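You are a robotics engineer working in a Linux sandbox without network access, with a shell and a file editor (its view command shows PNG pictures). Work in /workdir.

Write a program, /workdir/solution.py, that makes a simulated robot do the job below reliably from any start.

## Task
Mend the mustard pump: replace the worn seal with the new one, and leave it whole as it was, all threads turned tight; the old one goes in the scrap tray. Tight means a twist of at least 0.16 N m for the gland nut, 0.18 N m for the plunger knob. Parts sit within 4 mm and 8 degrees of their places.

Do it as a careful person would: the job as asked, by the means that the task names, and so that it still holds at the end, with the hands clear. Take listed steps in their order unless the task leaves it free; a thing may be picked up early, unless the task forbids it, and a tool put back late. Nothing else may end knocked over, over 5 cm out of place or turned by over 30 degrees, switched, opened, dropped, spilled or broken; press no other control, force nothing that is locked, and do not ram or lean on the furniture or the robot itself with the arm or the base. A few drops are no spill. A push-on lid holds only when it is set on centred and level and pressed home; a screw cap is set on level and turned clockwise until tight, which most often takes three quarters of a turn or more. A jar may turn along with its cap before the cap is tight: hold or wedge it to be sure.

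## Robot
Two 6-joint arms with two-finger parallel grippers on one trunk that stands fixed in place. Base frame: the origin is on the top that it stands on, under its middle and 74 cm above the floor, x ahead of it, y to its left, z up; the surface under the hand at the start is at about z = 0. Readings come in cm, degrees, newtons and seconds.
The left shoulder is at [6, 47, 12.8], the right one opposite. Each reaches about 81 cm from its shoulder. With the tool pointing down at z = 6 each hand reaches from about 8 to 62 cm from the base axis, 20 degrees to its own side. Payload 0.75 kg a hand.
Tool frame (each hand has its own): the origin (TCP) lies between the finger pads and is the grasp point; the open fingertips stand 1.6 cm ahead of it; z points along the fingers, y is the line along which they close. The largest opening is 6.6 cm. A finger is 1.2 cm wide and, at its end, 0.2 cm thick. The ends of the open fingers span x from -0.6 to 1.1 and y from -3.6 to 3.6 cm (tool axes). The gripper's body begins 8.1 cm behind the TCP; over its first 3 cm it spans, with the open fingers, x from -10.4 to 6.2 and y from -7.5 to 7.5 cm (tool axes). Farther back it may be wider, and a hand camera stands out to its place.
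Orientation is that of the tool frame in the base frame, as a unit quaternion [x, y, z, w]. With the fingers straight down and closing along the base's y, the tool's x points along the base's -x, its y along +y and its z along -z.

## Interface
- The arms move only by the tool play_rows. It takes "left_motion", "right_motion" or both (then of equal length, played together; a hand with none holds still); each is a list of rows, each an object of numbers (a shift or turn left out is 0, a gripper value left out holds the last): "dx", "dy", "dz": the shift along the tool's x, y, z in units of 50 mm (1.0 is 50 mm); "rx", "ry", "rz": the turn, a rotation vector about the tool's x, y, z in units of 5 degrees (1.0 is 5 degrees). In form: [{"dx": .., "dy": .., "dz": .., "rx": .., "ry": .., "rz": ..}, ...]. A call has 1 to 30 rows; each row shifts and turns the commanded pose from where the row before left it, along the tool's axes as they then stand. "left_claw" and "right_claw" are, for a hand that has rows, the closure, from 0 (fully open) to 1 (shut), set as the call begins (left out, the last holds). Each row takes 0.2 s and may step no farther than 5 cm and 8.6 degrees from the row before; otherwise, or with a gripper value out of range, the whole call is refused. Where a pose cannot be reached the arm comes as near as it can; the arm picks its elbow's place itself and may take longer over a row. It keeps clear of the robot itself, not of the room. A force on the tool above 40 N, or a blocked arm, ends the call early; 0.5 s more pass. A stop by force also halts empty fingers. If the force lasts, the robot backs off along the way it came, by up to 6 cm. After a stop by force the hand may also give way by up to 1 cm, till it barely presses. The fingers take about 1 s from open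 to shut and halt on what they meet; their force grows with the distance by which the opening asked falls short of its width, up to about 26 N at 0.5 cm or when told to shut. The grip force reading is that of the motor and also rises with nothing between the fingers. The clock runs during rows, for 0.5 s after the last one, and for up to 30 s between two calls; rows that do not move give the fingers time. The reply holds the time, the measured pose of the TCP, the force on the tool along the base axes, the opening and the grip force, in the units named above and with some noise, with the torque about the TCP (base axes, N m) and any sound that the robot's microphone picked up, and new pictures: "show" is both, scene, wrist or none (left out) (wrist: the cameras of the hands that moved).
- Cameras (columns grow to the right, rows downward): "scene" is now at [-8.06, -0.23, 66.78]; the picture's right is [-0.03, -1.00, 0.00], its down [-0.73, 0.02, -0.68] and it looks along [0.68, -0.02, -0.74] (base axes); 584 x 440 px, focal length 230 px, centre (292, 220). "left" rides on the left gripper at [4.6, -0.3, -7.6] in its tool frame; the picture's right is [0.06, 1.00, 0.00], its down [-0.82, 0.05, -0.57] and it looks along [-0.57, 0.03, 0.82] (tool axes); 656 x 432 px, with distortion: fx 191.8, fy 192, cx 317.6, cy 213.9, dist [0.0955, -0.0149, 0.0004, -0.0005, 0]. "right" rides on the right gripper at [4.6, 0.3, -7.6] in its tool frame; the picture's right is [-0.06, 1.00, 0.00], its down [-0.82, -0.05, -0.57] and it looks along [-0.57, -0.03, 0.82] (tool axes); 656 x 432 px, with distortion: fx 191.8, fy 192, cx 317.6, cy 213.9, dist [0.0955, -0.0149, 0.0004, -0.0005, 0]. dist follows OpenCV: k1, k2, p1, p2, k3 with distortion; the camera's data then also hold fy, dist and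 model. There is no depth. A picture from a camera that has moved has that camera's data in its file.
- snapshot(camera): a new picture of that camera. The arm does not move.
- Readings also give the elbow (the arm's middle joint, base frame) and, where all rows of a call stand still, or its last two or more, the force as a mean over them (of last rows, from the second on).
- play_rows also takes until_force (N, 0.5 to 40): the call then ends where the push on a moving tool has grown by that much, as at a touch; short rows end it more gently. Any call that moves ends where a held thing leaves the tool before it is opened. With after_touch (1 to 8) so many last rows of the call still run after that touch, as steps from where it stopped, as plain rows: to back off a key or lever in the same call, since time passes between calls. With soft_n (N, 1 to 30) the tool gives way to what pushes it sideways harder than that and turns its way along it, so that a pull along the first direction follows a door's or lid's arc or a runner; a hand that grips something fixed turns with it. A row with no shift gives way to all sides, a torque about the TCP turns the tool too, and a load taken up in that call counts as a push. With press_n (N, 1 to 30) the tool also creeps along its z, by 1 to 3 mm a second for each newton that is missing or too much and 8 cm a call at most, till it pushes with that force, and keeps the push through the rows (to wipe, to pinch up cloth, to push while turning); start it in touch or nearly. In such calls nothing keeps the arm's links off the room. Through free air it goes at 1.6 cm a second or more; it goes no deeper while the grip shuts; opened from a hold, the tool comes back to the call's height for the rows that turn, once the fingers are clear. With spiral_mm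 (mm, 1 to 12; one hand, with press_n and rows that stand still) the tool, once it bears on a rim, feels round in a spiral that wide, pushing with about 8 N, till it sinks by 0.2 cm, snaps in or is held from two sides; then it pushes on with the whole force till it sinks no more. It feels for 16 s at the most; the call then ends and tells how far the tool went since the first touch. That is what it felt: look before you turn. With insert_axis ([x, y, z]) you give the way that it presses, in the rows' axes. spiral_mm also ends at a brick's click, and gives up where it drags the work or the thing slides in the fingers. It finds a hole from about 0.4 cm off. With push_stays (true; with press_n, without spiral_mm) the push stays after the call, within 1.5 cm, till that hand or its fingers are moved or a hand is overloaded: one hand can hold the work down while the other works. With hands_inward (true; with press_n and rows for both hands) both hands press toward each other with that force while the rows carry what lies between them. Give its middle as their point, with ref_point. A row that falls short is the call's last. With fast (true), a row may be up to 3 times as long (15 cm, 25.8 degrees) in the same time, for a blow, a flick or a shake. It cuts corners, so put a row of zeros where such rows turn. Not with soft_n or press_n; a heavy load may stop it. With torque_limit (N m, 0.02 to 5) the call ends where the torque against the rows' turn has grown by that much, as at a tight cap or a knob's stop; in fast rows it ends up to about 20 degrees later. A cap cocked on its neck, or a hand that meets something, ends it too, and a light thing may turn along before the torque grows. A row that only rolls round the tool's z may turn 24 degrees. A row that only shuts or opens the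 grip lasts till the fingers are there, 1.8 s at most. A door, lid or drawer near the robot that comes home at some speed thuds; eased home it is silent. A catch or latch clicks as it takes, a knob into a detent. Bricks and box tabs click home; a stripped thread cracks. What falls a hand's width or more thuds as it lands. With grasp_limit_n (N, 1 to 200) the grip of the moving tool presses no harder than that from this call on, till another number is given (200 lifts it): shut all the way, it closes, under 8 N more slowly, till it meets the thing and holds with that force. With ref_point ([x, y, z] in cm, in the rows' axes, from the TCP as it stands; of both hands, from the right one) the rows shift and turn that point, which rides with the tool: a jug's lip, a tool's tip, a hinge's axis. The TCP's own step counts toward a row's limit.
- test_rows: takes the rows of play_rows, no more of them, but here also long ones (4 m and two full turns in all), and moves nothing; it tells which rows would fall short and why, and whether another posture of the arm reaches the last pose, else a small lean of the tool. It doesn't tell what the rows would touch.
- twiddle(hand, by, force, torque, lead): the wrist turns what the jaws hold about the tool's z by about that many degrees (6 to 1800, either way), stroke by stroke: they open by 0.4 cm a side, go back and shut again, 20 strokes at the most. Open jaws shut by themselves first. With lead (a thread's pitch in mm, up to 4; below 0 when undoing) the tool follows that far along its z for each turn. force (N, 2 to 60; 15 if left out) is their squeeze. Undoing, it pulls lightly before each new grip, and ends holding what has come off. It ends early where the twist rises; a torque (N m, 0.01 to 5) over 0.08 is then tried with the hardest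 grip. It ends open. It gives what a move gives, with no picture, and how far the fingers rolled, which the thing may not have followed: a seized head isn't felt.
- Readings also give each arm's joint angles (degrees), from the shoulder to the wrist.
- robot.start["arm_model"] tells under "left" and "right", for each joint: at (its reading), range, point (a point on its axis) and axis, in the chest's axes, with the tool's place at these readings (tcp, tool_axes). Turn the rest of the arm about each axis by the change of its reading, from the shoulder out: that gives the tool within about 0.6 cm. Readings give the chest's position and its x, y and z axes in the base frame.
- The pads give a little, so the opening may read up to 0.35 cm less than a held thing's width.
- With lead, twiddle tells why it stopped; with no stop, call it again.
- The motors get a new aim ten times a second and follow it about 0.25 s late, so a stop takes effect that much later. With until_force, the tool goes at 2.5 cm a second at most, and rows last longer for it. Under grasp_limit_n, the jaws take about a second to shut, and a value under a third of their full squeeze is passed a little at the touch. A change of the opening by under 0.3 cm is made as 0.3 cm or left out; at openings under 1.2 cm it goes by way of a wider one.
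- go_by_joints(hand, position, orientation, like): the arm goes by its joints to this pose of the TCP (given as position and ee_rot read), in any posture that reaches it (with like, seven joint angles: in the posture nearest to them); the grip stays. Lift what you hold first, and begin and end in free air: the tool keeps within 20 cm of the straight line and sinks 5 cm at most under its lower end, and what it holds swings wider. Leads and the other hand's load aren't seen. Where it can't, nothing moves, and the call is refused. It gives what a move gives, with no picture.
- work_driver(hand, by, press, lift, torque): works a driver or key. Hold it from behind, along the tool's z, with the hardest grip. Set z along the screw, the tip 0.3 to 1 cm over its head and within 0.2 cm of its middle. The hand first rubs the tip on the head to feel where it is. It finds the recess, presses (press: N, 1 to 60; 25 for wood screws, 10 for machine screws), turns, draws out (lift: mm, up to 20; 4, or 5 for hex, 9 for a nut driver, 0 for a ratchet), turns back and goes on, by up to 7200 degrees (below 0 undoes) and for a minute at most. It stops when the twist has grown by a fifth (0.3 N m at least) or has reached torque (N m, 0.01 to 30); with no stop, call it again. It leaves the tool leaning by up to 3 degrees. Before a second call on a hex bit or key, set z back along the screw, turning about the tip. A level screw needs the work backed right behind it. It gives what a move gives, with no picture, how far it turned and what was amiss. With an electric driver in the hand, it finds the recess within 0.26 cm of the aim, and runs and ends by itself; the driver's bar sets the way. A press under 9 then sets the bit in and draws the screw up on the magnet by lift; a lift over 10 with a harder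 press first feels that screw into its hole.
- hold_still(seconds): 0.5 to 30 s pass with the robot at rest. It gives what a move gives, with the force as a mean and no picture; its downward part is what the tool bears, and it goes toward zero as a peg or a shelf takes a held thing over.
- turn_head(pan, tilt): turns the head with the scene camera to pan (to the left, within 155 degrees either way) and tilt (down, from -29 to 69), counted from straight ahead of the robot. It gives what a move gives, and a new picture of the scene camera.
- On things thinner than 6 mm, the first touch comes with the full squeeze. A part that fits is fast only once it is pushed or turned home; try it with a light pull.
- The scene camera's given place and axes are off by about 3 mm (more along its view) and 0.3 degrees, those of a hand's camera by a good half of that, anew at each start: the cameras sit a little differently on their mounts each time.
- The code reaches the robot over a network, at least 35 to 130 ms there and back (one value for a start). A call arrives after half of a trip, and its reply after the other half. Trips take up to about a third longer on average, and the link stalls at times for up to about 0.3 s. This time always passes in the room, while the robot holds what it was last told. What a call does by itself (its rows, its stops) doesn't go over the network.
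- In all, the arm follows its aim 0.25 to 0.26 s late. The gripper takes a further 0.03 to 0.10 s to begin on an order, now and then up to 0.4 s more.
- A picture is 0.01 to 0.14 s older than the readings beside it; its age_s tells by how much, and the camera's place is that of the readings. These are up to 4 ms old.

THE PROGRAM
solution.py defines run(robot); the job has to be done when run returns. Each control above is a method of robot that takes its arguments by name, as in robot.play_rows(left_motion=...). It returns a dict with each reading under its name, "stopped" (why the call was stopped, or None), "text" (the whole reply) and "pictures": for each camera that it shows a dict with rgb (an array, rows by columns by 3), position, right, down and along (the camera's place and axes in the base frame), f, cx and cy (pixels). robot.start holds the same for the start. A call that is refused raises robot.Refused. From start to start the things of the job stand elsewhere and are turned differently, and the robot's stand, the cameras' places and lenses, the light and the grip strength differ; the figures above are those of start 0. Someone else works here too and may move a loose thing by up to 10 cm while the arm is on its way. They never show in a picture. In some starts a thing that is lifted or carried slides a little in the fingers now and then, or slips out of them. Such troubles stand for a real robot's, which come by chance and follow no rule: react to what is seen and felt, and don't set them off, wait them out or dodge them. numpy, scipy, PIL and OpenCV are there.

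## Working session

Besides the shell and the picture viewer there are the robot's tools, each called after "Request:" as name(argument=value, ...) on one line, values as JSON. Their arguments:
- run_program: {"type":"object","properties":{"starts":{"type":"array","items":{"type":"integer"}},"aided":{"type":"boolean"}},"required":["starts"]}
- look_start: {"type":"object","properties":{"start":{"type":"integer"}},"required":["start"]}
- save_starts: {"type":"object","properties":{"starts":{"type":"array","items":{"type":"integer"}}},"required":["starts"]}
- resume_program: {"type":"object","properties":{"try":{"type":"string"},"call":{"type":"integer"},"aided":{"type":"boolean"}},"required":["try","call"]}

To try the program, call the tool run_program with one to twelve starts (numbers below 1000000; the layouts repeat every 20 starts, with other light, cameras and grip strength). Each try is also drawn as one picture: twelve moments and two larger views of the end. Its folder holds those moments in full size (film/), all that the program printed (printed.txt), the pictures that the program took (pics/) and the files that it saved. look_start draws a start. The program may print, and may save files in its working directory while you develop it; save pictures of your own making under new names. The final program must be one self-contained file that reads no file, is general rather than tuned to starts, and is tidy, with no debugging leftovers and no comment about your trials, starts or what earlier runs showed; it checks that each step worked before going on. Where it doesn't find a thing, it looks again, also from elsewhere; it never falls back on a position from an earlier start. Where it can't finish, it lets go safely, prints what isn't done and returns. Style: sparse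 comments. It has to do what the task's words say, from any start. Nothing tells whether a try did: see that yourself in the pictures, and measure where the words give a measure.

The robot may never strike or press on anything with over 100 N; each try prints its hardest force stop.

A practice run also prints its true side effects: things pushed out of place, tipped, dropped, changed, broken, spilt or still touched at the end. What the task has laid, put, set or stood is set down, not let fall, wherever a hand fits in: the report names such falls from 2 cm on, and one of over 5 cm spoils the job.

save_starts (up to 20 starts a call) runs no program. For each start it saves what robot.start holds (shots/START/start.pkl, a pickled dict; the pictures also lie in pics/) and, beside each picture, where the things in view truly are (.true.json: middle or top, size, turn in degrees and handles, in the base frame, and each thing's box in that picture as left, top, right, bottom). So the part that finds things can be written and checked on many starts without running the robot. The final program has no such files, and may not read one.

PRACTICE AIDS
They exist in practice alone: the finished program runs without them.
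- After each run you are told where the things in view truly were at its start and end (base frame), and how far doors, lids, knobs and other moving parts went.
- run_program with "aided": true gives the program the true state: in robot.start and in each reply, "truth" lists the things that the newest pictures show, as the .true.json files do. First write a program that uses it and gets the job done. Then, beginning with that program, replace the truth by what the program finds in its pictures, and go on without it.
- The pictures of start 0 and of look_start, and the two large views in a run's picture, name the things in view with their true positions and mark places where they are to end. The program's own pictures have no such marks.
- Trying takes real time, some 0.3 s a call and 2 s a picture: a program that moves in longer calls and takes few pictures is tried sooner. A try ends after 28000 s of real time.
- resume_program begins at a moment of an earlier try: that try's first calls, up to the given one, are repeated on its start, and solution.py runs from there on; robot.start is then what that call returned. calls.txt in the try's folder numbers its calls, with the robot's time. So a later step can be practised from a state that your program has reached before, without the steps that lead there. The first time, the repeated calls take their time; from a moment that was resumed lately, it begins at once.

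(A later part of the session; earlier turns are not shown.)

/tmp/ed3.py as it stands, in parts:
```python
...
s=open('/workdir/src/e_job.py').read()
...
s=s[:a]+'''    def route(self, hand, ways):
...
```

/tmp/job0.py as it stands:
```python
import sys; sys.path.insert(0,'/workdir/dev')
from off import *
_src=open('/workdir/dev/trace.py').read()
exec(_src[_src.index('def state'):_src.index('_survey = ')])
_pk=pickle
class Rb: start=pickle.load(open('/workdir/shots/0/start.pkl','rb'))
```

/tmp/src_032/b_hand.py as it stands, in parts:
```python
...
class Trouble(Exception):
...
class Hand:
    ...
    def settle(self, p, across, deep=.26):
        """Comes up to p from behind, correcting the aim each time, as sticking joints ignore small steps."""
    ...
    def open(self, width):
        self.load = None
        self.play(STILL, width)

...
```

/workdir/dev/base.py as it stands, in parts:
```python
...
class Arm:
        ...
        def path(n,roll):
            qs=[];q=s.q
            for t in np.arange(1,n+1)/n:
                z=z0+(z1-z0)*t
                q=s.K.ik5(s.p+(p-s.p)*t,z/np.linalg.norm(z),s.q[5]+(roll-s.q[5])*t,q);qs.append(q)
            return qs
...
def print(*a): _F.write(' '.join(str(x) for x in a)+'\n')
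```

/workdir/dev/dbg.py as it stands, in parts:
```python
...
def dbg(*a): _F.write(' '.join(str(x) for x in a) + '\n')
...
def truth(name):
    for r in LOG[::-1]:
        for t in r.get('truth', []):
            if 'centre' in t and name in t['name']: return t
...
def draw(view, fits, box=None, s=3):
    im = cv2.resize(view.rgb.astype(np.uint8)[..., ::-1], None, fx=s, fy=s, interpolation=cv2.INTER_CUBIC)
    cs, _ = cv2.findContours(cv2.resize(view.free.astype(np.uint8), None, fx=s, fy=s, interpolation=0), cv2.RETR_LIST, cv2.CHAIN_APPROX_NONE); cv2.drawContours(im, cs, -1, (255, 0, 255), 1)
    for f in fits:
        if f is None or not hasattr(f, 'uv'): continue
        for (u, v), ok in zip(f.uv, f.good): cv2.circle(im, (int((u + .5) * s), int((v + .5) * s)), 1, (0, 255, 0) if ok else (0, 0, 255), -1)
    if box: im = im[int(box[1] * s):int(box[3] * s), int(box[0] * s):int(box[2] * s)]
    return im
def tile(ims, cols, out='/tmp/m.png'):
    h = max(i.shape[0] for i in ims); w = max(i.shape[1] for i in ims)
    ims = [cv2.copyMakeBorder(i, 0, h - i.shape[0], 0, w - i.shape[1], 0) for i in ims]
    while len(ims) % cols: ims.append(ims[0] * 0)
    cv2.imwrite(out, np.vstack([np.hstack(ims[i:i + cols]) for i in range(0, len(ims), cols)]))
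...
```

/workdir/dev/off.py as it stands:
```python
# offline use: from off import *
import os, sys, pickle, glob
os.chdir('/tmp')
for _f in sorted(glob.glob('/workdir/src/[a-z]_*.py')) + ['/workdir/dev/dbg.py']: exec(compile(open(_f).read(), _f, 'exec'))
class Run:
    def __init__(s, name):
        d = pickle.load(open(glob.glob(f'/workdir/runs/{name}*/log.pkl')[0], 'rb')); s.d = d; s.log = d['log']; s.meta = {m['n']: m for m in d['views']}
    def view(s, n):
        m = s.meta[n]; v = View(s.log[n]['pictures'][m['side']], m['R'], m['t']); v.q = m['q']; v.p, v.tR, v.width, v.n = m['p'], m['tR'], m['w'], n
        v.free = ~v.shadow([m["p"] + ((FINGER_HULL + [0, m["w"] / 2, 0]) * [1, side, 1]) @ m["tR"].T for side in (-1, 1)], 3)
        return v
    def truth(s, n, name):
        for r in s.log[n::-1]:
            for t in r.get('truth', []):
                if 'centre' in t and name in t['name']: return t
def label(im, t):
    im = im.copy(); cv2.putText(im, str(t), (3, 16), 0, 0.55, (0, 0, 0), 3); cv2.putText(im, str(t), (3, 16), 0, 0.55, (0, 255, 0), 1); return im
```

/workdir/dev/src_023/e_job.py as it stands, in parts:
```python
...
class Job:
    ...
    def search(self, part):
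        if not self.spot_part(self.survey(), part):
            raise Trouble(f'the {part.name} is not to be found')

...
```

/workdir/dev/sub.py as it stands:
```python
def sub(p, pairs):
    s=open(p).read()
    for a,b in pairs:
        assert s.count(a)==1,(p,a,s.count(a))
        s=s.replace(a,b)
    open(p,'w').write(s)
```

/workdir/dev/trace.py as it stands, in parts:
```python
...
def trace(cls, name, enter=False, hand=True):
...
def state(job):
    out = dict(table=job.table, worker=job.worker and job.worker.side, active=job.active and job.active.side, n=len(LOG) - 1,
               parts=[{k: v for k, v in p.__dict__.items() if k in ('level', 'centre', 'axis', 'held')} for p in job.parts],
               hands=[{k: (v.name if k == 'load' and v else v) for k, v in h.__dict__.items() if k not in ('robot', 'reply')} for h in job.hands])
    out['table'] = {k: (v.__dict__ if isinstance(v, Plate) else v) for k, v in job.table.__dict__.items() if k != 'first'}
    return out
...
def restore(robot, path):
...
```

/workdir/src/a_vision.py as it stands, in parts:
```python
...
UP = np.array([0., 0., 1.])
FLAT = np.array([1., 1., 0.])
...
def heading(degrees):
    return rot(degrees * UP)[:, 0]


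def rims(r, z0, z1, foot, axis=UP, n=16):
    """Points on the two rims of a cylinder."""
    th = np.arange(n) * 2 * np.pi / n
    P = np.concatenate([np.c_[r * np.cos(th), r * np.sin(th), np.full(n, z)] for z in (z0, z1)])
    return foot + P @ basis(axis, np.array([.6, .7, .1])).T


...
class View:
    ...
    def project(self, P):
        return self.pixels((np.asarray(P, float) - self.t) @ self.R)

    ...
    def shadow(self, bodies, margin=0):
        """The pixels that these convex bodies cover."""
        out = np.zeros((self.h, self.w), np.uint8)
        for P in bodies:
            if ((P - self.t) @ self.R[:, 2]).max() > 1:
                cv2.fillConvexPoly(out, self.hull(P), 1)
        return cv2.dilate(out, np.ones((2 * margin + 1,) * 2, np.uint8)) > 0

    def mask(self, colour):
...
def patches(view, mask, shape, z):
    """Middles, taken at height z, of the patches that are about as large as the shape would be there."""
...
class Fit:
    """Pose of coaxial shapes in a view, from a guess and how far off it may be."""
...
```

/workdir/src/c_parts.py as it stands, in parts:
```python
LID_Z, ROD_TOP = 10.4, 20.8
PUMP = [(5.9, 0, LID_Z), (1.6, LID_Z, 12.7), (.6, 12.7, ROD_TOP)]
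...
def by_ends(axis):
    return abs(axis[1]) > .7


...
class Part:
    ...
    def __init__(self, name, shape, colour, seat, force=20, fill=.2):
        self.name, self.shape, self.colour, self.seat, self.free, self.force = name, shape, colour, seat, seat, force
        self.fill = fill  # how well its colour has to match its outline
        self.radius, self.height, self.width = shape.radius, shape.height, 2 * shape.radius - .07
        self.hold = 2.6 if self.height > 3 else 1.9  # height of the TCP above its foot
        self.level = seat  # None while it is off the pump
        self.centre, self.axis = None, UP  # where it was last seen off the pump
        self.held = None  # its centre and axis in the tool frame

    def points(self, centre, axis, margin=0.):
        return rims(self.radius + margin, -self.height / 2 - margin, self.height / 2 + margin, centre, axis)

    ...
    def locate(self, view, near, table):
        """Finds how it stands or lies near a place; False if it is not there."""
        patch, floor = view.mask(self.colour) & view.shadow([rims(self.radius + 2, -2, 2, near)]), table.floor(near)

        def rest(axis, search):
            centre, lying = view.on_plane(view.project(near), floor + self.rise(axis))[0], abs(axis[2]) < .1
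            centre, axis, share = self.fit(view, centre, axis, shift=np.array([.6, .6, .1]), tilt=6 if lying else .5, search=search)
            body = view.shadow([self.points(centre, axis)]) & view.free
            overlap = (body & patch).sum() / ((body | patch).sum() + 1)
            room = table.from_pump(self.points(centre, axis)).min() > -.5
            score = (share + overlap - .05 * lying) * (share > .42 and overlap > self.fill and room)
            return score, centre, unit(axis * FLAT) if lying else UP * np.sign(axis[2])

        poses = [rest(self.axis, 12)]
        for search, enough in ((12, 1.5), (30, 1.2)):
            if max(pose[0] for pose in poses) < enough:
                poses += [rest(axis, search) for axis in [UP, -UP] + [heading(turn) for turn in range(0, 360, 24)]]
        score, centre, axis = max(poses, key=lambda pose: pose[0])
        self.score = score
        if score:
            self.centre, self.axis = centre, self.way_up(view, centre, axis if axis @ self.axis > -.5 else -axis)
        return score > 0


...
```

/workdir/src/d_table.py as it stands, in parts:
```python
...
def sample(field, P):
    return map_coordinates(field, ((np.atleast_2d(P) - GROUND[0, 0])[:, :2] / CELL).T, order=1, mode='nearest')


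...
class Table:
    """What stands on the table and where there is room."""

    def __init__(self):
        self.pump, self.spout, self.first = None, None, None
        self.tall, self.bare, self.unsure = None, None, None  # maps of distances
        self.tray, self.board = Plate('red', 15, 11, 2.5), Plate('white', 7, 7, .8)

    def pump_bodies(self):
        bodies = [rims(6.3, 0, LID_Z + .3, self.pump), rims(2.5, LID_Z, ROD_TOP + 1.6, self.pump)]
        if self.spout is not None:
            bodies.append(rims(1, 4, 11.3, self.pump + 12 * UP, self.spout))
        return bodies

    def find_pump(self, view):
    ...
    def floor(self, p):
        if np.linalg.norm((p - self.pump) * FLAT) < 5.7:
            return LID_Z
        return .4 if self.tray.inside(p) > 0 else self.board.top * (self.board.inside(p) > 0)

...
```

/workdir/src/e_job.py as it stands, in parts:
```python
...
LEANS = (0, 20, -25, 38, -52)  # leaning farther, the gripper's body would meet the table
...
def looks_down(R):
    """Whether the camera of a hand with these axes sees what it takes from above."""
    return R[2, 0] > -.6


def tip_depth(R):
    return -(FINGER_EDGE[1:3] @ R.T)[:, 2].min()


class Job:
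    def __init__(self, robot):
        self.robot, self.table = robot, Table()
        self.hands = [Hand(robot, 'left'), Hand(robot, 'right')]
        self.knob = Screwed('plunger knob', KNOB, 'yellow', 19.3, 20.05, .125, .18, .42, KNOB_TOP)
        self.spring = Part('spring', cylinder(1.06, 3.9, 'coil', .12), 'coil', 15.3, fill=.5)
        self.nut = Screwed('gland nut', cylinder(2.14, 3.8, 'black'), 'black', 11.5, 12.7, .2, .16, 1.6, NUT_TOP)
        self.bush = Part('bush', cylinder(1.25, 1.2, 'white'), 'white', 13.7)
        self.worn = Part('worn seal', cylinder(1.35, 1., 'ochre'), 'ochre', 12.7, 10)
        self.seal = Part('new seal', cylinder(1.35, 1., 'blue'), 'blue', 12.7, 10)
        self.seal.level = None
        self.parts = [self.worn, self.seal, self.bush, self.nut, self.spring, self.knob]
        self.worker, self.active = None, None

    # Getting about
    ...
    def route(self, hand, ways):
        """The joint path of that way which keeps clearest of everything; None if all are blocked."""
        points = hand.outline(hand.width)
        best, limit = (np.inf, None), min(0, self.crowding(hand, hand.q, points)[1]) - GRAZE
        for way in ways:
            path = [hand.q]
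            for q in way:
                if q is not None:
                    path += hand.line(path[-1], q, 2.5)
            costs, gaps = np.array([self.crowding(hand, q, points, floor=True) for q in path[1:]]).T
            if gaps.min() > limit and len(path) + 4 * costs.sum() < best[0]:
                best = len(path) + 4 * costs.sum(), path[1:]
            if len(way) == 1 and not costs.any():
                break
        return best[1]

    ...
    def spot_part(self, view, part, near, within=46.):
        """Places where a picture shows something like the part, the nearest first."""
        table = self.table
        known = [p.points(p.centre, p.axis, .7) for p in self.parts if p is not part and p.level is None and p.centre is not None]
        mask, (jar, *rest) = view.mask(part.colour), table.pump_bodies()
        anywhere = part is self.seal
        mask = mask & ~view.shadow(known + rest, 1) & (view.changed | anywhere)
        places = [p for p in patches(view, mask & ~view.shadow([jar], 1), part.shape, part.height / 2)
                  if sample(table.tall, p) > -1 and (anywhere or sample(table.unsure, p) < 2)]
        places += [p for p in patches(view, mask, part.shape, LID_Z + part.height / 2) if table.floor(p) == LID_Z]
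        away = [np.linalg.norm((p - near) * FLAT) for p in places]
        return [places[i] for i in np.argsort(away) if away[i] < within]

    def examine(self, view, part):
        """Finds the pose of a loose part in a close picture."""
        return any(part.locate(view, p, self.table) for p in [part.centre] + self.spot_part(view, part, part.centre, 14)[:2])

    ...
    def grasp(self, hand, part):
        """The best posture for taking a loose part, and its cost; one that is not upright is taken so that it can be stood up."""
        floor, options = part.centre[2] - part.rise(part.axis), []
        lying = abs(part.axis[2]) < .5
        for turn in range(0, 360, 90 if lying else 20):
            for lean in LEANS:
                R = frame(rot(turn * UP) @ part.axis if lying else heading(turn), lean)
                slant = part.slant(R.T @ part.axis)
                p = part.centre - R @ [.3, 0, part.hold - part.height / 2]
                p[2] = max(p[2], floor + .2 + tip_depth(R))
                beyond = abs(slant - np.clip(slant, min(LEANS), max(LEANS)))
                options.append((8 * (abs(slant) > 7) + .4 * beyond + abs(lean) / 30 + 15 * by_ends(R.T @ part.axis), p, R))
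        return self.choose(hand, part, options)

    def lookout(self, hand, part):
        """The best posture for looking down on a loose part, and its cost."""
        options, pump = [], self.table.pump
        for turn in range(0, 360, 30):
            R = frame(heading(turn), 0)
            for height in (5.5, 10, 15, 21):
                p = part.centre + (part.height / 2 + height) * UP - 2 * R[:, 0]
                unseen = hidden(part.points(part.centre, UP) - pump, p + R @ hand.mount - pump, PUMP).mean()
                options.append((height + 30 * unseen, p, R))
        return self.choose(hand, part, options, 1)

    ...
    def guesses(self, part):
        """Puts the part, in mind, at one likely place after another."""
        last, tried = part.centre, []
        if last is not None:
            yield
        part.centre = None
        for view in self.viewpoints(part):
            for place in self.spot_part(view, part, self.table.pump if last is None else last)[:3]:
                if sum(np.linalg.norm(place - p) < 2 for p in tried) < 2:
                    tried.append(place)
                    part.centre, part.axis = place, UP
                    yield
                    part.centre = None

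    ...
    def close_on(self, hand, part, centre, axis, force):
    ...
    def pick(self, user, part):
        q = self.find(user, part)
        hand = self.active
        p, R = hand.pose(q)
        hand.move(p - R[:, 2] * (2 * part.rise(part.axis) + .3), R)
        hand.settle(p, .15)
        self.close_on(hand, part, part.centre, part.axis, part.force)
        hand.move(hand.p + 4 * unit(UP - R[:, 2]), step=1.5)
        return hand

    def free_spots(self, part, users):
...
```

```bash
cd /workdir && python - <<'EOF'
import sys; sys.path.insert(0,'dev')
from sub import sub
sub('src/e_job.py',[
('''        for turn in range(0, 360, 90 if lying else 20):
            for lean in LEANS:
''','''        for turn in range(0, 360, 18):
            skew = abs((turn + 45) % 90 - 45) * lying
            for lean in LEANS * (skew < 20):
'''),
('''                options.append((8 * (abs(slant) > 7) + .4 * beyond + abs(lean) / 30 + 15 * by_ends(R.T @ part.axis), p, R))
''','''                cost = 8 * (abs(slant) > 7) + .4 * beyond + abs(lean) / 30 + skew + 15 * by_ends(R.T @ part.axis)
                options.append((cost, p, R))
'''),
("        lying = abs(part.axis[2]) < .5\n","        lying = bool(abs(part.axis[2]) < .5)\n")])
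EOF
cat > /tmp/g8.py <<'EOF'
exec(open('/tmp/job0.py').read())
r=Run('032'); job=restore(Rb,'/workdir/runs/032_start11/cp_t7.pkl'); part=job.spring; part.centre=None; job.knob.centre=None
ims=[]
print(r.truth(440,'spring'))
for n in sorted(r.meta):
    v=r.view(n)
    if np.linalg.norm((v.p-job.table.pump)[:2])>8 or v.p[2]<14: continue
    pl=job.spot_part(v,part,job.table.pump)
    out=[]
    for p in pl[:3]:
        part.centre,part.axis=p,UP
        ok=part.locate(v,p,job.table); out.append('%s -> %s %.2f %s %s'%(p,ok,part.score,part.centre,part.axis) if ok else '%s no'%p)
    part.centre,part.axis=np.array([33.1,-4.2,12.35]),UP; ok=part.locate(v,part.centre,job.table)
    print(n,v.p,'| given',ok,'%.2f'%part.score,part.centre,part.axis,'|',out)
    if n in (253,255,257,259,371,373,375,377,435,439):
        u,w=v.project(job.table.pump+12*UP).astype(int); m=v.mask('coil'); a=draw(v,[],(u-70,max(0,w-70),u+70,w+70),2)
        v.rgb=v.rgb.copy(); v.rgb[m]=[0,0,255]; ims+=[label(a,n),draw(v,[],(u-70,max(0,w-70),u+70,w+70),2)]
tile(ims,6)
EOF
python /tmp/g8.py
```

```text
{'name': 'return spring', 'centre': [32.9, -3.9, 12.5], 'size': [2.2, 2.1, 4.0], 'yaw': 23.0, 'tilt': 0, 'foot_top_z': [10.5, 14.5]}
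153 [26.48 -6.19 24.2 ] | given True 1.31 [33.2  -4.27 12.31] [0. 0. 1.] | ['[26.93  0.96 12.35] no', '[34.46 -5.31 12.35] -> True 1.34 [33.4  -4.37 12.38] [0. 0. 1.]', '[ 16.49 -10.76   1.95] no']
155 [29.89 -3.32 24.94] | given False 0.00 [33.1  -4.2  12.35] [0. 0. 1.] | ['[33.25 -4.38 12.35] no', '[29.81  1.85 12.35] no', '[34.92 -3.75 12.35] no']
157 [29.74 -3.45 25.03] | given False 0.00 [33.1  -4.2  12.35] [0. 0. 1.] | ['[33.33 -5.97 12.35] -> True 1.23 [33.23 -4.1  12.33] [0. 0. 1.]']
159 [29.8  -3.21 24.91] | given False 0.00 [33.1  -4.2  12.35] [0. 0. 1.] | ['[34.71 -2.07 12.35] no', '[ 15.48 -10.01   1.95] no', '[ 29.81 -24.84   1.95] -> True 1.54 [ 29.01 -24.27   2.75] [0. 0. 1.]']
200 [26.18 -6.14 24.13] | given True 1.20 [33.25 -4.26 12.31] [0. 0. 1.] | ['[26.27  0.51 12.35] no', '[ 16.52 -10.81   1.95] no', '[ 11.74 -12.66   1.95] no']
202 [29.56 -3.35 24.76] | given False 0.00 [33.1  -4.2  12.35] [0. 0. 1.] | ['[33.27 -4.38 12.35] no', '[29.79  1.91 12.35] no', '[34.91 -4.03 12.35] no']
204 [29.83 -3.3  25.1 ] | given True 1.14 [33.19 -4.12 12.34] [0. 0. 1.] | ['[33.36 -5.91 12.35] -> True 1.21 [33.19 -4.12 12.35] [0. 0. 1.]']
206 [29.69 -3.36 25.26] | given True 1.08 [32.87 -4.72 11.46] [ 0.99 -0.11 -0.  ] | ['[ 15.47 -10.07   1.95] no', '[ 29.89 -24.5    1.95] -> True 1.59 [ 28.96 -24.16   2.75] [0. 0. 1.]', '[  7.14 -14.79   1.95] no']
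253 [26.45 -5.93 24.78] | given True 1.24 [33.43 -4.4  12.36] [0. 0. 1.] | ['[26.39  0.59 12.35] no', '[34.6  -4.98 12.35] -> True 1.31 [33.44 -4.41 12.34] [0. 0. 1.]', '[24.56 -5.41 12.35] no']
255 [29.78 -3.45 24.62] | given False 0.00 [33.1  -4.2  12.35] [0. 0. 1.] | ['[33.25 -4.38 12.35] no', '[29.25 -8.47 12.35] no', '[34.88 -3.71 12.35] no']
257 [29.66 -3.16 24.87] | given True 1.24 [33.2  -4.16 12.34] [0. 0. 1.] | ['[33.44 -5.98 12.35] -> True 1.30 [33.2  -4.17 12.34] [0. 0. 1.]', '[24.94 -9.2   1.95] no', '[23.73 -8.12  1.95] no']
259 [29.65 -3.32 25.38] | given True 0.95 [32.85 -4.7  11.45] [-0.99  0.13  0.  ] | ['[ 15.47 -10.02   1.95] no']
285 [26.39 -5.96 24.54] | given False 0.00 [33.1  -4.2  12.35] [0. 0. 1.] | ['[26.42  0.58 12.35] no', '[34.65 -5.03 12.35] -> True 1.29 [33.39 -4.41 12.39] [0. 0. 1.]', '[ 14.56 -10.81   1.95] no']
287 [29.75 -3.3  24.63] | given False 0.00 [33.1  -4.2  12.35] [0. 0. 1.] | ['[33.24 -4.34 12.35] no', '[34.88 -3.72 12.35] no', '[29.85  1.88 12.35] no']
289 [29.82 -3.25 24.69] | given False 0.00 [33.1  -4.2  12.35] [0. 0. 1.] | ['[33.43 -5.84 12.35] -> True 1.18 [33.21 -4.03 12.34] [0. 0. 1.]', '[24.93 -9.19  1.95] no', '[23.75 -8.1   1.95] no']
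291 [29.87 -3.26 24.71] | given False 0.00 [33.1  -4.2  12.35] [0. 0. 1.] | ['[34.71 -1.99 12.35] no', '[ 15.48 -10.     1.95] no']
317 [26.45 -5.91 24.82] | given True 1.24 [33.27 -4.36 12.3 ] [0. 0. 1.] | ['[26.33  0.56 12.35] no', '[34.62 -4.92 12.35] -> True 1.31 [33.32 -4.39 12.36] [0. 0. 1.]', '[ 16.37 -10.66   1.95] no']
319 [29.79 -3.35 24.62] | given False 0.00 [33.1  -4.2  12.35] [0. 0. 1.] | ['[33.23 -4.31 12.35] no', '[29.83  1.88 12.35] no', '[34.91 -3.72 12.35] no']
321 [29.66 -3.33 25.06] | given True 1.15 [33.22 -4.05 12.33] [0. 0. 1.] | ['[33.43 -5.81 12.35] -> True 1.18 [33.21 -4.06 12.34] [0. 0. 1.]', '[25.   -9.15  1.95] no', '[23.73 -8.09  1.95] no']
323 [29.61 -3.25 24.66] | given True 0.89 [33.15 -4.24 11.46] [-0.85  0.53  0.  ] | ['[34.68 -1.95 12.35] no', '[15.25 -9.98  1.95] no']
371 [26.16 -6.02 24.65] | given True 1.31 [33.2  -4.26 12.32] [0. 0. 1.] | ['[26.25  0.51 12.35] no', '[24.67 -5.39 12.35] no', '[ 15.2  -10.91   1.95] no']
373 [29.75 -3.43 24.96] | given False 0.00 [33.1  -4.2  12.35] [0. 0. 1.] | ['[33.24 -4.34 12.35] no', '[33.26 -5.72 12.35] no', '[29.76  1.91 12.35] no']
375 [29.89 -2.94 24.7 ] | given True 1.17 [33.17 -4.07 12.34] [0. 0. 1.] | ['[30.95 -8.19 12.35] no', '[24.87 -9.18  1.95] no', '[23.69 -8.06  1.95] no']
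377 [29.53 -3.22 24.98] | given False 0.00 [33.1  -4.2  12.35] [0. 0. 1.] | ['[34.67 -1.92 12.35] no', '[ 15.42 -10.03   1.95] no']
426 [27.06 -6.09 25.2 ] | given False 0.00 [33.1  -4.2  12.35] [0. 0. 1.] | ['[33.88 -1.36 12.35] no', '[31.54  1.05 12.35] no', '[34.39 -4.7  12.35] no']
428 [30.   -3.36 25.11] | given False 0.00 [33.1  -4.2  12.35] [0. 0. 1.] | ['[28.26 -8.36 12.35] no', '[31.61  4.9   1.95] no', '[ 15.55 -11.55   1.95] no']
430 [29.88 -3.2  25.09] | given False 0.00 [33.1  -4.2  12.35] [0. 0. 1.] | ['[32.11 -6.8  12.35] no', '[24.99 -9.14  1.95] no', '[23.71 -8.05  1.95] no']
432 [29.67 -3.45 25.52] | given False 0.00 [33.1  -4.2  12.35] [0. 0. 1.] | ['[37.62  1.21  1.95] no', '[ 15.63 -10.04   1.95] no', '[ 29.74 -25.     1.95] -> True 1.59 [ 29.27 -25.33   1.87] [-0.07 -1.   -0.  ]']
435 [35.59  1.94 18.25] | given False 0.00 [33.1  -4.2  12.35] [0. 0. 1.] | ['[32.12 -6.91 12.35] no', '[26.52  0.48 12.35] no', '[ 7.01 -0.17  1.95] no']
439 [32.7  -0.63 20.48] | given False 0.00 [33.1  -4.2  12.35] [0. 0. 1.] | ['[25.25 -0.87 12.35] no', '[20.52 24.28  1.95] no']
450 [30.23  0.44 21.86] | given False 0.00 [33.1  -4.2  12.35] [0. 0. 1.] | ['[14.91 -9.61  1.95] no']
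454 [34.52  2.64 18.39] | given False 0.00 [33.1  -4.2  12.35] [0. 0. 1.] | ['[ 6.89 -0.18  1.95] no', '[34.38 32.13  1.95] no', '[64.13  7.12  1.95] no']
```

View /tmp/m.png

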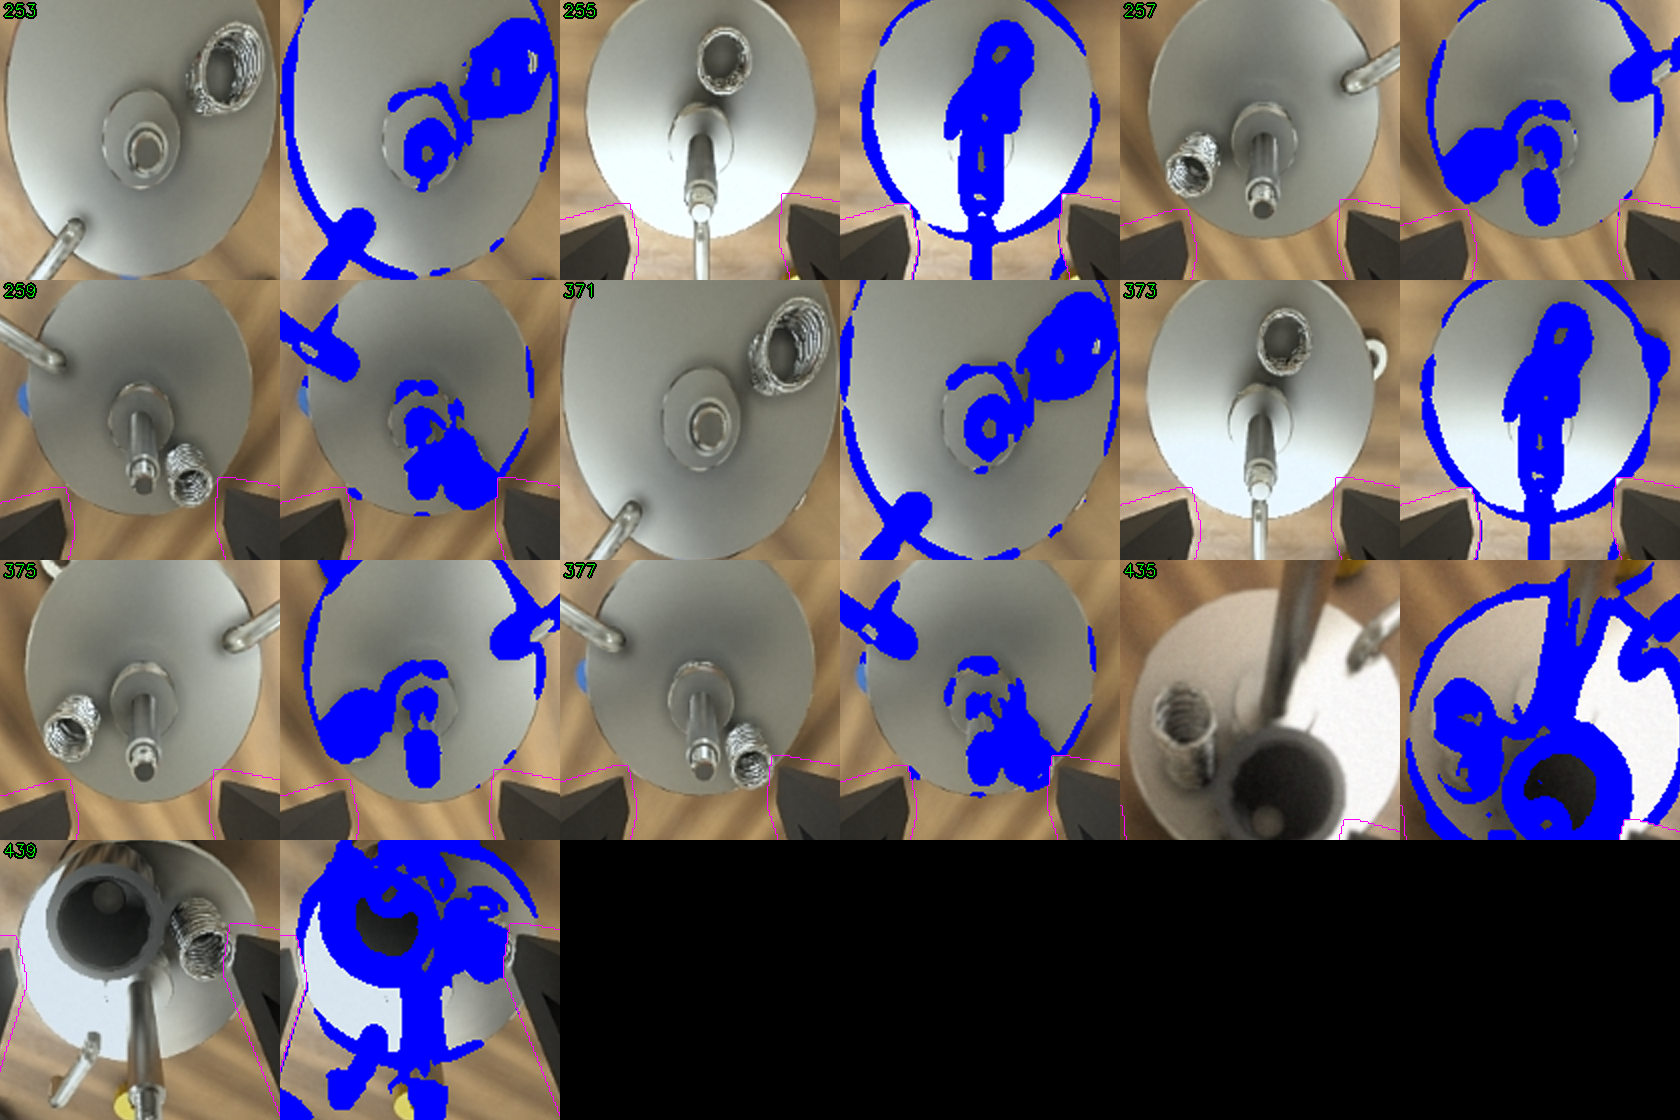

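```bash
cd /workdir && python - <<'EOF'
import sys; sys.path.insert(0,'dev')
from sub import sub
sub('src/d_table.py',[
('''    def __init__(self):
        self.pump, self.spout, self.first = None, None, None
''','''    def __init__(self, parts):
        self.parts, self.pump, self.spout, self.first = parts, None, None, None
'''),
('''    def pump_bodies(self):
        bodies = [rims(6.3, 0, LID_Z + .3, self.pump), rims(2.5, LID_Z, ROD_TOP + 1.6, self.pump)]
        if self.spout is not None:
            bodies.append(rims(1, 4, 11.3, self.pump + 12 * UP, self.spout))
        return bodies
''','''    def solids(self):
        return PUMP + [(part.radius, part.level, part.level + part.height) for part in self.parts if part.level is not None]

    def pump_bodies(self, margin=.3):
        """The jar, and then all that stands on its lid."""
        bodies = [rims(r + margin, z0, z1 + margin, self.pump, n=32) for r, z0, z1 in self.solids()]
        if self.spout is not None:
            bodies += [rims(.5 + margin, 4, 11, self.pump + 12.4 * UP, self.spout),
                       rims(.5 + margin, LID_Z, 12.8, self.pump + 4.5 * self.spout)]
        return bodies

    def pump_edges(self, view):
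        """The pixels that show the lid's rim and what belongs on the lid."""
        outer, inner = (view.shadow([rims(r, LID_Z, LID_Z, self.pump, n=32)]) for r in (6.7, 5.3))
        return outer & ~inner | view.shadow(self.pump_bodies()[1:], 2)
'''),
])
sub('src/c_parts.py',[
('''        patch, floor = view.mask(self.colour) & view.shadow([rims(self.radius + 2, -2, 2, near)]), table.floor(near)
''','''        patch, floor = view.mask(self.colour) & view.shadow([rims(self.radius + 2, -2, 2, near)]), table.floor(near)
        plain = ~table.pump_edges(view)
'''),
("overlap = (body & patch).sum() / ((body | patch).sum() + 1)","overlap = (body & patch).sum() / ((body | patch & plain).sum() + 1)\n            self.trace = getattr(self, 'trace', []) + [(round(share, 2), round(overlap, 2))]"),
])
sub('src/e_job.py',[
('''        self.robot, self.table = robot, Table()
''','''        self.robot = robot
'''),
('''        self.worker, self.active = None, None
''','''        self.table, self.worker, self.active = Table(self.parts), None, None
'''),
('''        mask, (jar, *rest) = view.mask(part.colour), table.pump_bodies()
        anywhere = part is self.seal
        mask = mask & ~view.shadow(known + rest, 1) & (view.changed | anywhere)
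        places = [p for p in patches(view, mask & ~view.shadow([jar], 1), part.shape, part.height / 2)
                  if sample(table.tall, p) > -1 and (anywhere or sample(table.unsure, p) < 2)]
        places += [p for p in patches(view, mask, part.shape, LID_Z + part.height / 2) if table.floor(p) == LID_Z]
''','''        anywhere = part is self.seal
        mask = view.mask(part.colour) & ~view.shadow(known, 1) & ~table.pump_edges(view) & (view.changed | anywhere)
        places = [p for p in patches(view, mask & ~view.shadow(table.pump_bodies(), 1), part.shape, part.height / 2)
                  if sample(table.tall, p) > -1 and (anywhere or sample(table.unsure, p) < 2)]
        places += [p for p in patches(view, mask, part.shape, LID_Z + part.height / 2) if table.floor(p) == LID_Z]
'''),
("- pump, PUMP).mean()","- pump, self.table.solids()).mean()"),
])
sub('dev/trace.py',[("if k != 'first'}","if k not in ('first', 'parts')}")])
EOF
sed -i "s/part.centre,part.axis=np.array(\[33.1,-4.2,12.35\]),UP; ok=/part.trace=[]; part.centre,part.axis=np.array([33.1,-4.2,12.35]),UP; ok=/; s/'| given',ok,/'| given',ok,[float(x) for x in part.trace[0]],/" /tmp/g8.py; python /tmp/g8.py | cut -c1-260
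```

```text
{'name': 'return spring', 'centre': [32.9, -3.9, 12.5], 'size': [2.2, 2.1, 4.0], 'yaw': 23.0, 'tilt': 0, 'foot_top_z': [10.5, 14.5]}
153 [26.48 -6.19 24.2 ] | given True [0.67, 0.79] 1.58 [33.2  -4.27 12.31] [0. 0. 1.] | ['[33.23 -4.22 12.35] -> True 1.58 [33.2  -4.27 12.31] [0. 0. 1.]', '[ 16.49 -10.76   1.95] no', '[ 11.82 -12.15   1.95] no']
155 [29.89 -3.32 24.94] | given True [0.88, 0.73] 1.61 [33.06 -4.22 12.36] [0. 0. 1.] | ['[33.02 -4.27 12.35] -> True 1.61 [33.06 -4.22 12.36] [0. 0. 1.]', '[ 15.94 -11.08   1.95] no', '[  6.63 -15.74   1.95] no']
157 [29.74 -3.45 25.03] | given True [0.69, 0.81] 1.50 [33.24 -4.08 12.32] [0. 0. 1.] | ['[32.97 -4.21 12.35] -> True 1.52 [33.24 -4.08 12.32] [0. 0. 1.]']
159 [29.8  -3.21 24.91] | given True [0.67, 0.9] 1.57 [33.19 -4.26 12.36] [0. 0. 1.] | ['[33.06 -3.94 12.35] -> True 1.57 [33.19 -4.26 12.36] [0. 0. 1.]', '[ 15.48 -10.01   1.95] no', '[ 29.81 -24.84   1.95] -> True 1.54 [ 29.01 -24.27   2.75] [0. 0. 1.]']
200 [26.18 -6.14 24.13] | given True [0.64, 0.79] 1.46 [33.25 -4.26 12.31] [0. 0. 1.] | ['[33.23 -4.2  12.35] -> True 1.46 [33.25 -4.26 12.31] [0. 0. 1.]', '[ 16.52 -10.81   1.95] no', '[ 11.74 -12.66   1.95] no']
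202 [29.56 -3.35 24.76] | given True [0.81, 0.71] 1.52 [33.09 -4.18 12.38] [0. 0. 1.] | ['[33.01 -4.27 12.35] -> True 1.52 [33.09 -4.18 12.38] [0. 0. 1.]', '[ 15.62 -11.23   1.95] no', '[  6.66 -15.67   1.95] no']
204 [29.83 -3.3  25.1 ] | given True [0.6, 0.84] 1.46 [33.19 -4.12 12.34] [0. 0. 1.] | ['[33.   -4.2  12.35] -> True 1.46 [33.19 -4.12 12.34] [0. 0. 1.]']
206 [29.69 -3.36 25.26] | given True [0.5, 0.94] 1.44 [33.2  -4.25 12.36] [0. 0. 1.] | ['[33.12 -3.87 12.35] -> True 1.44 [33.19 -4.25 12.36] [0. 0. 1.]', '[ 15.47 -10.07   1.95] no', '[ 29.89 -24.5    1.95] -> True 1.59 [ 28.96 -24.16   2.75] [0. 0. 1.]']
253 [26.45 -5.93 24.78] | given True [0.62, 0.74] 1.46 [33.43 -4.4  12.36] [0. 0. 1.] | ['[33.24 -4.24 12.35] -> True 1.46 [33.43 -4.4  12.36] [0. 0. 1.]', '[ 15.55 -10.27   1.95] no', '[ 11.77 -12.47   1.95] no']
255 [29.78 -3.45 24.62] | given True [0.88, 0.71] 1.59 [33.02 -4.24 12.34] [0. 0. 1.] | ['[33.02 -4.26 12.35] -> True 1.59 [33.02 -4.24 12.34] [0. 0. 1.]', '[ 14.88 -10.69   1.95] no', '[33.29 26.84  1.95] no']
257 [29.66 -3.16 24.87] | given True [0.69, 0.85] 1.54 [33.2  -4.16 12.34] [0. 0. 1.] | ['[32.99 -4.19 12.35] -> True 1.54 [33.2  -4.16 12.34] [0. 0. 1.]', '[23.61 -8.25  1.95] no']
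259 [29.65 -3.32 25.38] | given True [0.55, 0.93] 1.52 [33.14 -4.27 12.35] [0. 0. 1.] | ['[33.1  -3.9  12.35] -> True 1.55 [33.13 -4.27 12.35] [0. 0. 1.]', '[ 15.47 -10.02   1.95] no']
285 [26.39 -5.96 24.54] | given True [0.79, 0.78] 1.57 [33.17 -4.32 12.32] [0. 0. 1.] | ['[33.17 -4.23 12.35] -> True 1.56 [33.17 -4.33 12.32] [0. 0. 1.]', '[ 14.56 -10.81   1.95] no', '[  3.59 -14.     1.95] no']
287 [29.75 -3.3  24.63] | given True [0.88, 0.72] 1.60 [33.03 -4.24 12.35] [0. 0. 1.] | ['[33.   -4.21 12.35] -> True 1.60 [33.03 -4.24 12.35] [0. 0. 1.]', '[ 15.78 -10.18   1.95] no', '[ 11.63 -11.8    1.95] no']
289 [29.82 -3.25 24.69] | given True [0.6, 0.82] 1.48 [33.22 -4.   12.32] [0. 0. 1.] | ['[33.   -4.2  12.35] -> True 1.48 [33.22 -4.   12.33] [0. 0. 1.]']
291 [29.87 -3.26 24.71] | given True [0.74, 0.91] 1.64 [33.22 -4.28 12.35] [0. 0. 1.] | ['[33.06 -3.95 12.35] -> True 1.64 [33.22 -4.28 12.35] [0. 0. 1.]', '[ 15.48 -10.     1.95] no']
317 [26.45 -5.91 24.82] | given True [0.67, 0.78] 1.50 [33.27 -4.36 12.3 ] [0. 0. 1.] | ['[33.21 -4.21 12.35] -> True 1.50 [33.27 -4.36 12.3 ] [0. 0. 1.]', '[ 16.37 -10.66   1.95] no', '[ 11.68 -12.63   1.95] no']
319 [29.79 -3.35 24.62] | given True [0.81, 0.74] 1.55 [33.02 -4.27 12.34] [0. 0. 1.] | ['[33.01 -4.19 12.35] -> True 1.55 [33.02 -4.27 12.34] [0. 0. 1.]', '[ 14.79 -10.6    1.95] no', '[33.34 26.39  1.95] no']
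321 [29.66 -3.33 25.06] | given True [0.64, 0.82] 1.46 [33.22 -4.05 12.33] [0. 0. 1.] | ['[32.99 -4.16 12.35] -> True 1.46 [33.22 -4.05 12.33] [0. 0. 1.]']
323 [29.61 -3.25 24.66] | given True [0.7, 0.91] 1.61 [33.2  -4.25 12.35] [0. 0. 1.] | ['[33.1  -3.87 12.35] -> True 1.61 [33.2  -4.25 12.35] [0. 0. 1.]', '[15.25 -9.98  1.95] no']
371 [26.16 -6.02 24.65] | given True [0.67, 0.81] 1.60 [33.2  -4.26 12.32] [0. 0. 1.] | ['[33.2  -4.17 12.35] -> True 1.60 [33.2  -4.27 12.32] [0. 0. 1.]', '[ 15.2  -10.91   1.95] no', '[  4.33 -14.66   1.95] no']
373 [29.75 -3.43 24.96] | given True [0.71, 0.74] 1.48 [32.99 -4.21 12.34] [0. 0. 1.] | ['[32.99 -4.21 12.35] -> True 1.48 [32.99 -4.21 12.33] [0. 0. 1.]', '[ 14.54 -10.52   1.95] no', '[33.32 26.91  1.95] no']
375 [29.89 -2.94 24.7 ] | given True [0.67, 0.84] 1.50 [33.17 -4.07 12.34] [0. 0. 1.] | ['[33.   -4.16 12.35] -> True 1.50 [33.17 -4.07 12.34] [0. 0. 1.]', '[ 30.95 -11.45   1.95] -> True 1.35 [ 30.76 -10.55   1.95] [0. 0. 1.]']
377 [29.53 -3.22 24.98] | given True [0.48, 0.92] 1.40 [33.19 -4.3  12.36] [0. 0. 1.] | ['[33.11 -3.86 12.35] -> True 1.40 [33.18 -4.3  12.36] [0. 0. 1.]', '[ 15.42 -10.03   1.95] no']
426 [27.06 -6.09 25.2 ] | given False [0.95, 0.46] 0.00 [33.1  -4.2  12.35] [0. 0. 1.] | ['[ 16.46 -10.79   1.95] no', '[ 11.88 -12.68   1.95] no', '[ 23.42 -23.38   1.95] -> True 1.15 [ 25.11 -24.64   1.06] [ 1.  0. -0.]']
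428 [30.   -3.36 25.11] | given False [0.86, 0.43] 0.00 [33.1  -4.2  12.35] [0. 0. 1.] | ['[31.52  5.21  1.95] no', '[ 15.67 -11.43   1.95] no', '[33.35 26.73  1.95] no']
430 [29.88 -3.2  25.09] | given True [0.62, 0.66] 1.33 [33.21 -4.14 12.33] [0. 0. 1.] | ['[33.04 -3.67 12.35] -> True 1.32 [33.21 -4.14 12.32] [0. 0. 1.]']
432 [29.67 -3.45 25.52] | given True [0.57, 0.52] 1.24 [33.18 -4.24 12.36] [0. 0. 1.] | ['[37.85  1.28  1.95] no', '[ 15.63 -10.04   1.95] no', '[ 29.74 -25.     1.95] -> True 1.59 [ 29.27 -25.33   1.87] [-0.07 -1.   -0.  ]']
435 [35.59  1.94 18.25] | given False [0.41, 0.5] 0.00 [33.1  -4.2  12.35] [0. 0. 1.] | ['[30.89 -6.95 12.35] no', '[ 7.01 -0.17  1.95] no', '[63.52  7.51  1.95] no']
439 [32.7  -0.63 20.48] | given True [0.57, 0.57] 1.22 [33.06 -4.19 12.35] [0. 0. 1.] | ['[20.52 24.28  1.95] no']
450 [30.23  0.44 21.86] | given True [0.5, 0.54] 1.04 [33.06 -4.22 12.36] [0. 0. 1.] | ['[15.35 -9.64  1.95] no']
454 [34.52  2.64 18.39] | given True [0.39, 0.54] 0.97 [33.22 -3.53 12.33] [0. 0. 1.] | ['[ 6.89 -0.18  1.95] no', '[34.38 32.13  1.95] no', '[64.13  7.12  1.95] no']
```

```bash
cd /workdir && cat > /tmp/g9.py <<'EOF'
exec(open('/tmp/job0.py').read())
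r=Run('032'); job=restore(Rb,'/workdir/runs/032_start11/cp_t7.pkl'); part=job.spring
ims=[]
for n,c,a in ((206,[28.96,-24.16,2.75],UP),(432,[29.27,-25.33,1.87],heading(-94)),(426,[25.11,-24.64,1.06],heading(0))):
    v=r.view(n); c=np.array(c); f=Fit(v,[part.shape],c-a*1.95,a,shift=.1,tilt=.3)
    u,w=v.project(c).astype(int); box=(max(0,u-50),max(0,w-50),u+50,w+50); ims.append(label(draw(v,[f],box,4),n)); m=v.mask('coil'); v.rgb=v.rgb.copy(); v.rgb[m]=[0,0,255]; ims.append(draw(v,[],box,4))
tile(ims,4)
EOF
python /tmp/g9.py
```

```text
(no output)
```

View /tmp/m.png

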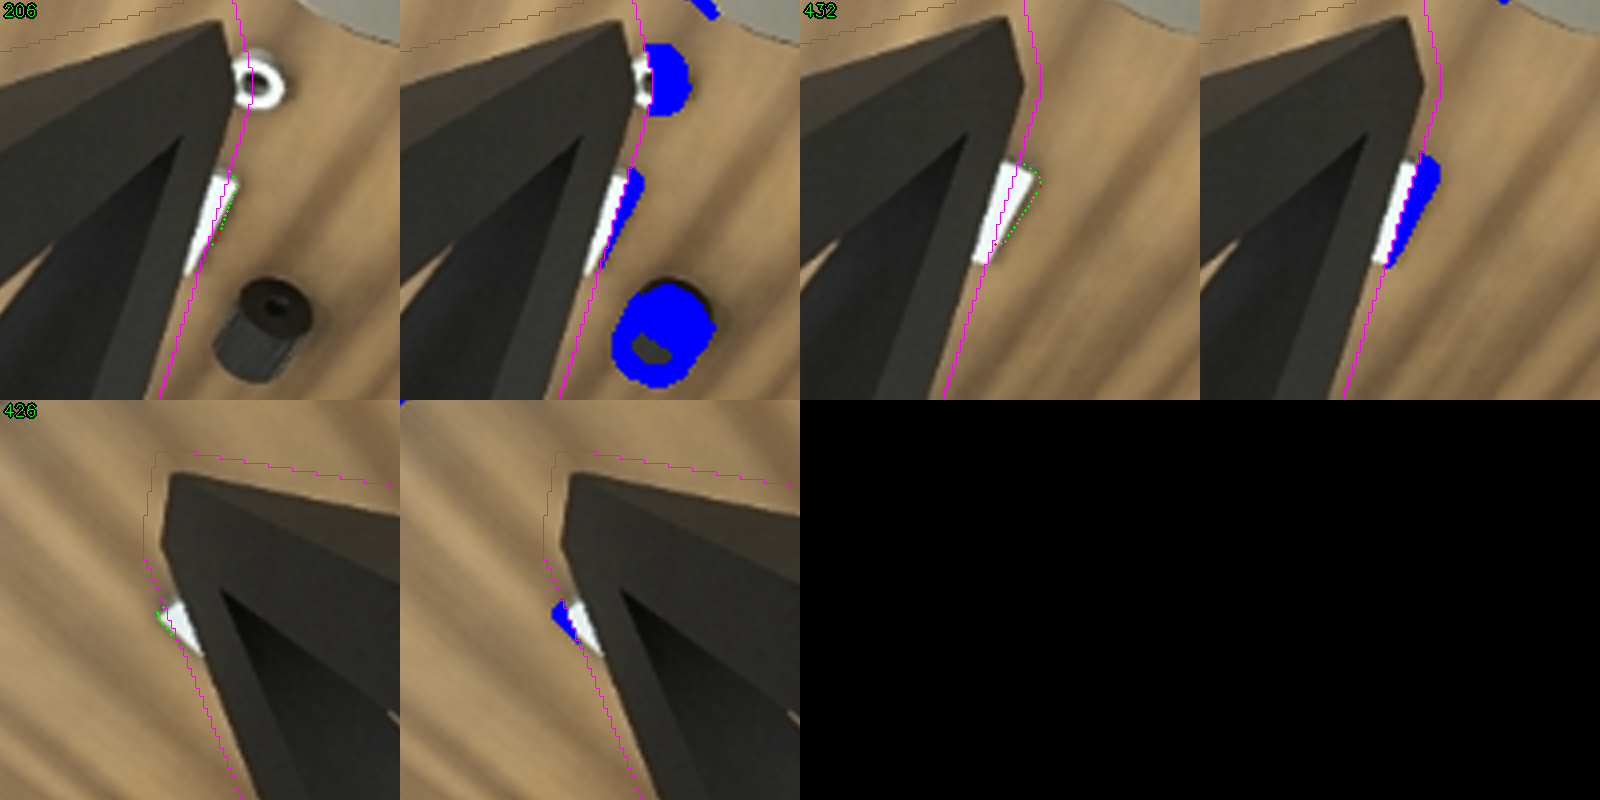

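```bash
cd /workdir && python - <<'EOF'
import sys; sys.path.insert(0,'dev')
from sub import sub
sub('src/c_parts.py',[
("body = view.shadow([self.points(centre, axis)]) & view.free","body = view.shadow([self.points(centre, axis)])"),
("\n            self.trace = getattr(self, 'trace', []) + [(round(share, 2), round(overlap, 2))]",""),
('''        self.held = None  # its centre''','''        self.missed = []  # where the fingers have closed on it in vain
        self.held = None  # its centre'''),
])
sub('src/e_job.py',[
('''                if q is not None:
                    return q
        raise Trouble(f'the {part.name} is not to be found within reach')
''','''                if q is not None and not twice_at(part.centre, part.missed):
                    return q
        part.missed = []
        raise Trouble(f'the {part.name} is not to be found within reach')
'''),
("if sum(np.linalg.norm(place - p) < 2 for p in tried) < 2:","if not twice_at(place, tried):"),
('''def tip_depth(R):''','''def twice_at(place, places):
    return sum(np.linalg.norm(place - p) < 2 for p in places) > 1


def tip_depth(R):'''),
('''        hand.settle(p, .15)
        self.close_on(hand, part, part.centre, part.axis, part.force)
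''','''        hand.settle(p, .15)
        part.missed.append(part.centre)
        self.close_on(hand, part, part.centre, part.axis, part.force)
        part.missed = []
'''),
])
EOF
cat > /tmp/reg1.py <<'EOF'
exec(open('/tmp/job0.py').read())
import re
rng=np.random.default_rng(0)
for name in sys.argv[1:]:
    r=Run(name); d=glob.glob(f'/workdir/runs/{name}*')[0]; job=None; pend=None
    cps=sorted(glob.glob(d+'/cp_*.pkl'),key=lambda f:pickle.load(open(f,'rb'))['n']); ns=[pickle.load(open(f,'rb'))['n'] for f in cps]
    for l in open(d+'/dbg.txt'):
        m=re.search(r'examine\(view(\d+)\) -> (\w+) s([\d.]+) \[at \[(.*?)\] \[(.*?)\]\] T\[(.*?)\]/(\d+)/',l)
        if not m: continue
        n=int(m[1]); c=np.array(m[4].split(),float); a=np.array(m[5].split(),float); t=np.array(m[6].split(','),float)
        if np.linalg.norm(c-t)>3: continue
        k=max([i for i,x in enumerate(ns) if x<=n and x>0] or [0]); job=restore(Rb,cps[k])
        nm=min((x for x in r.log[n].get('truth',[]) if 'centre' in x),key=lambda x:np.linalg.norm(x['centre']-t))['name']
        part=next((p for p in job.parts if p.name in nm),None)
        if part is None: continue
        v=r.view(n)
        if not looks_down(v.tR): continue
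        part.level=None; part.centre=c+rng.normal(0,.5,3)*FLAT; part.axis=UP
        ok=job.examine(v,part)
        flag='' if ok and np.linalg.norm(part.centre-c)<.25 and abs(abs(part.axis[2])-abs(a[2]))<.1 else '  <<<<<'
        print(name,n,part.name,'was',m[2],m[3],'now',ok,'%.2f'%part.score,part.centre-c,part.axis,'T',t-c,m[7],flag)
    del r
EOF
python /tmp/reg1.py 031_start11 031_start6 031_start0 031_start5 032
```

```text
Traceback (most recent call last):
  File "/tmp/reg1.py", line 19, in <module>
    ok=job.examine(v,part)
  File "/workdir/src/e_job.py", line 245, in examine
    return any(part.locate(view, p, self.table) for p in [part.centre] + self.spot_part(view, part, part.centre, 14)[:2])
                                                                         ~~~~~~~~~~~~~~^^^^^^^^^^^^^^^^^^^^^^^^^^^^^
  File "/workdir/src/e_job.py", line 238, in spot_part
    if sample(table.tall, p) > -1 and (anywhere or sample(table.unsure, p) < 2)]
                                                   ~~~~~~^^^^^^^^^^^^^^^^^
  File "/workdir/src/d_table.py", line 10, in sample
    return map_coordinates(field, ((np.atleast_2d(P) - GROUND[0, 0])[:, :2] / CELL).T, order=1, mode='nearest')
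RuntimeError: input and output rank must be > 0
```

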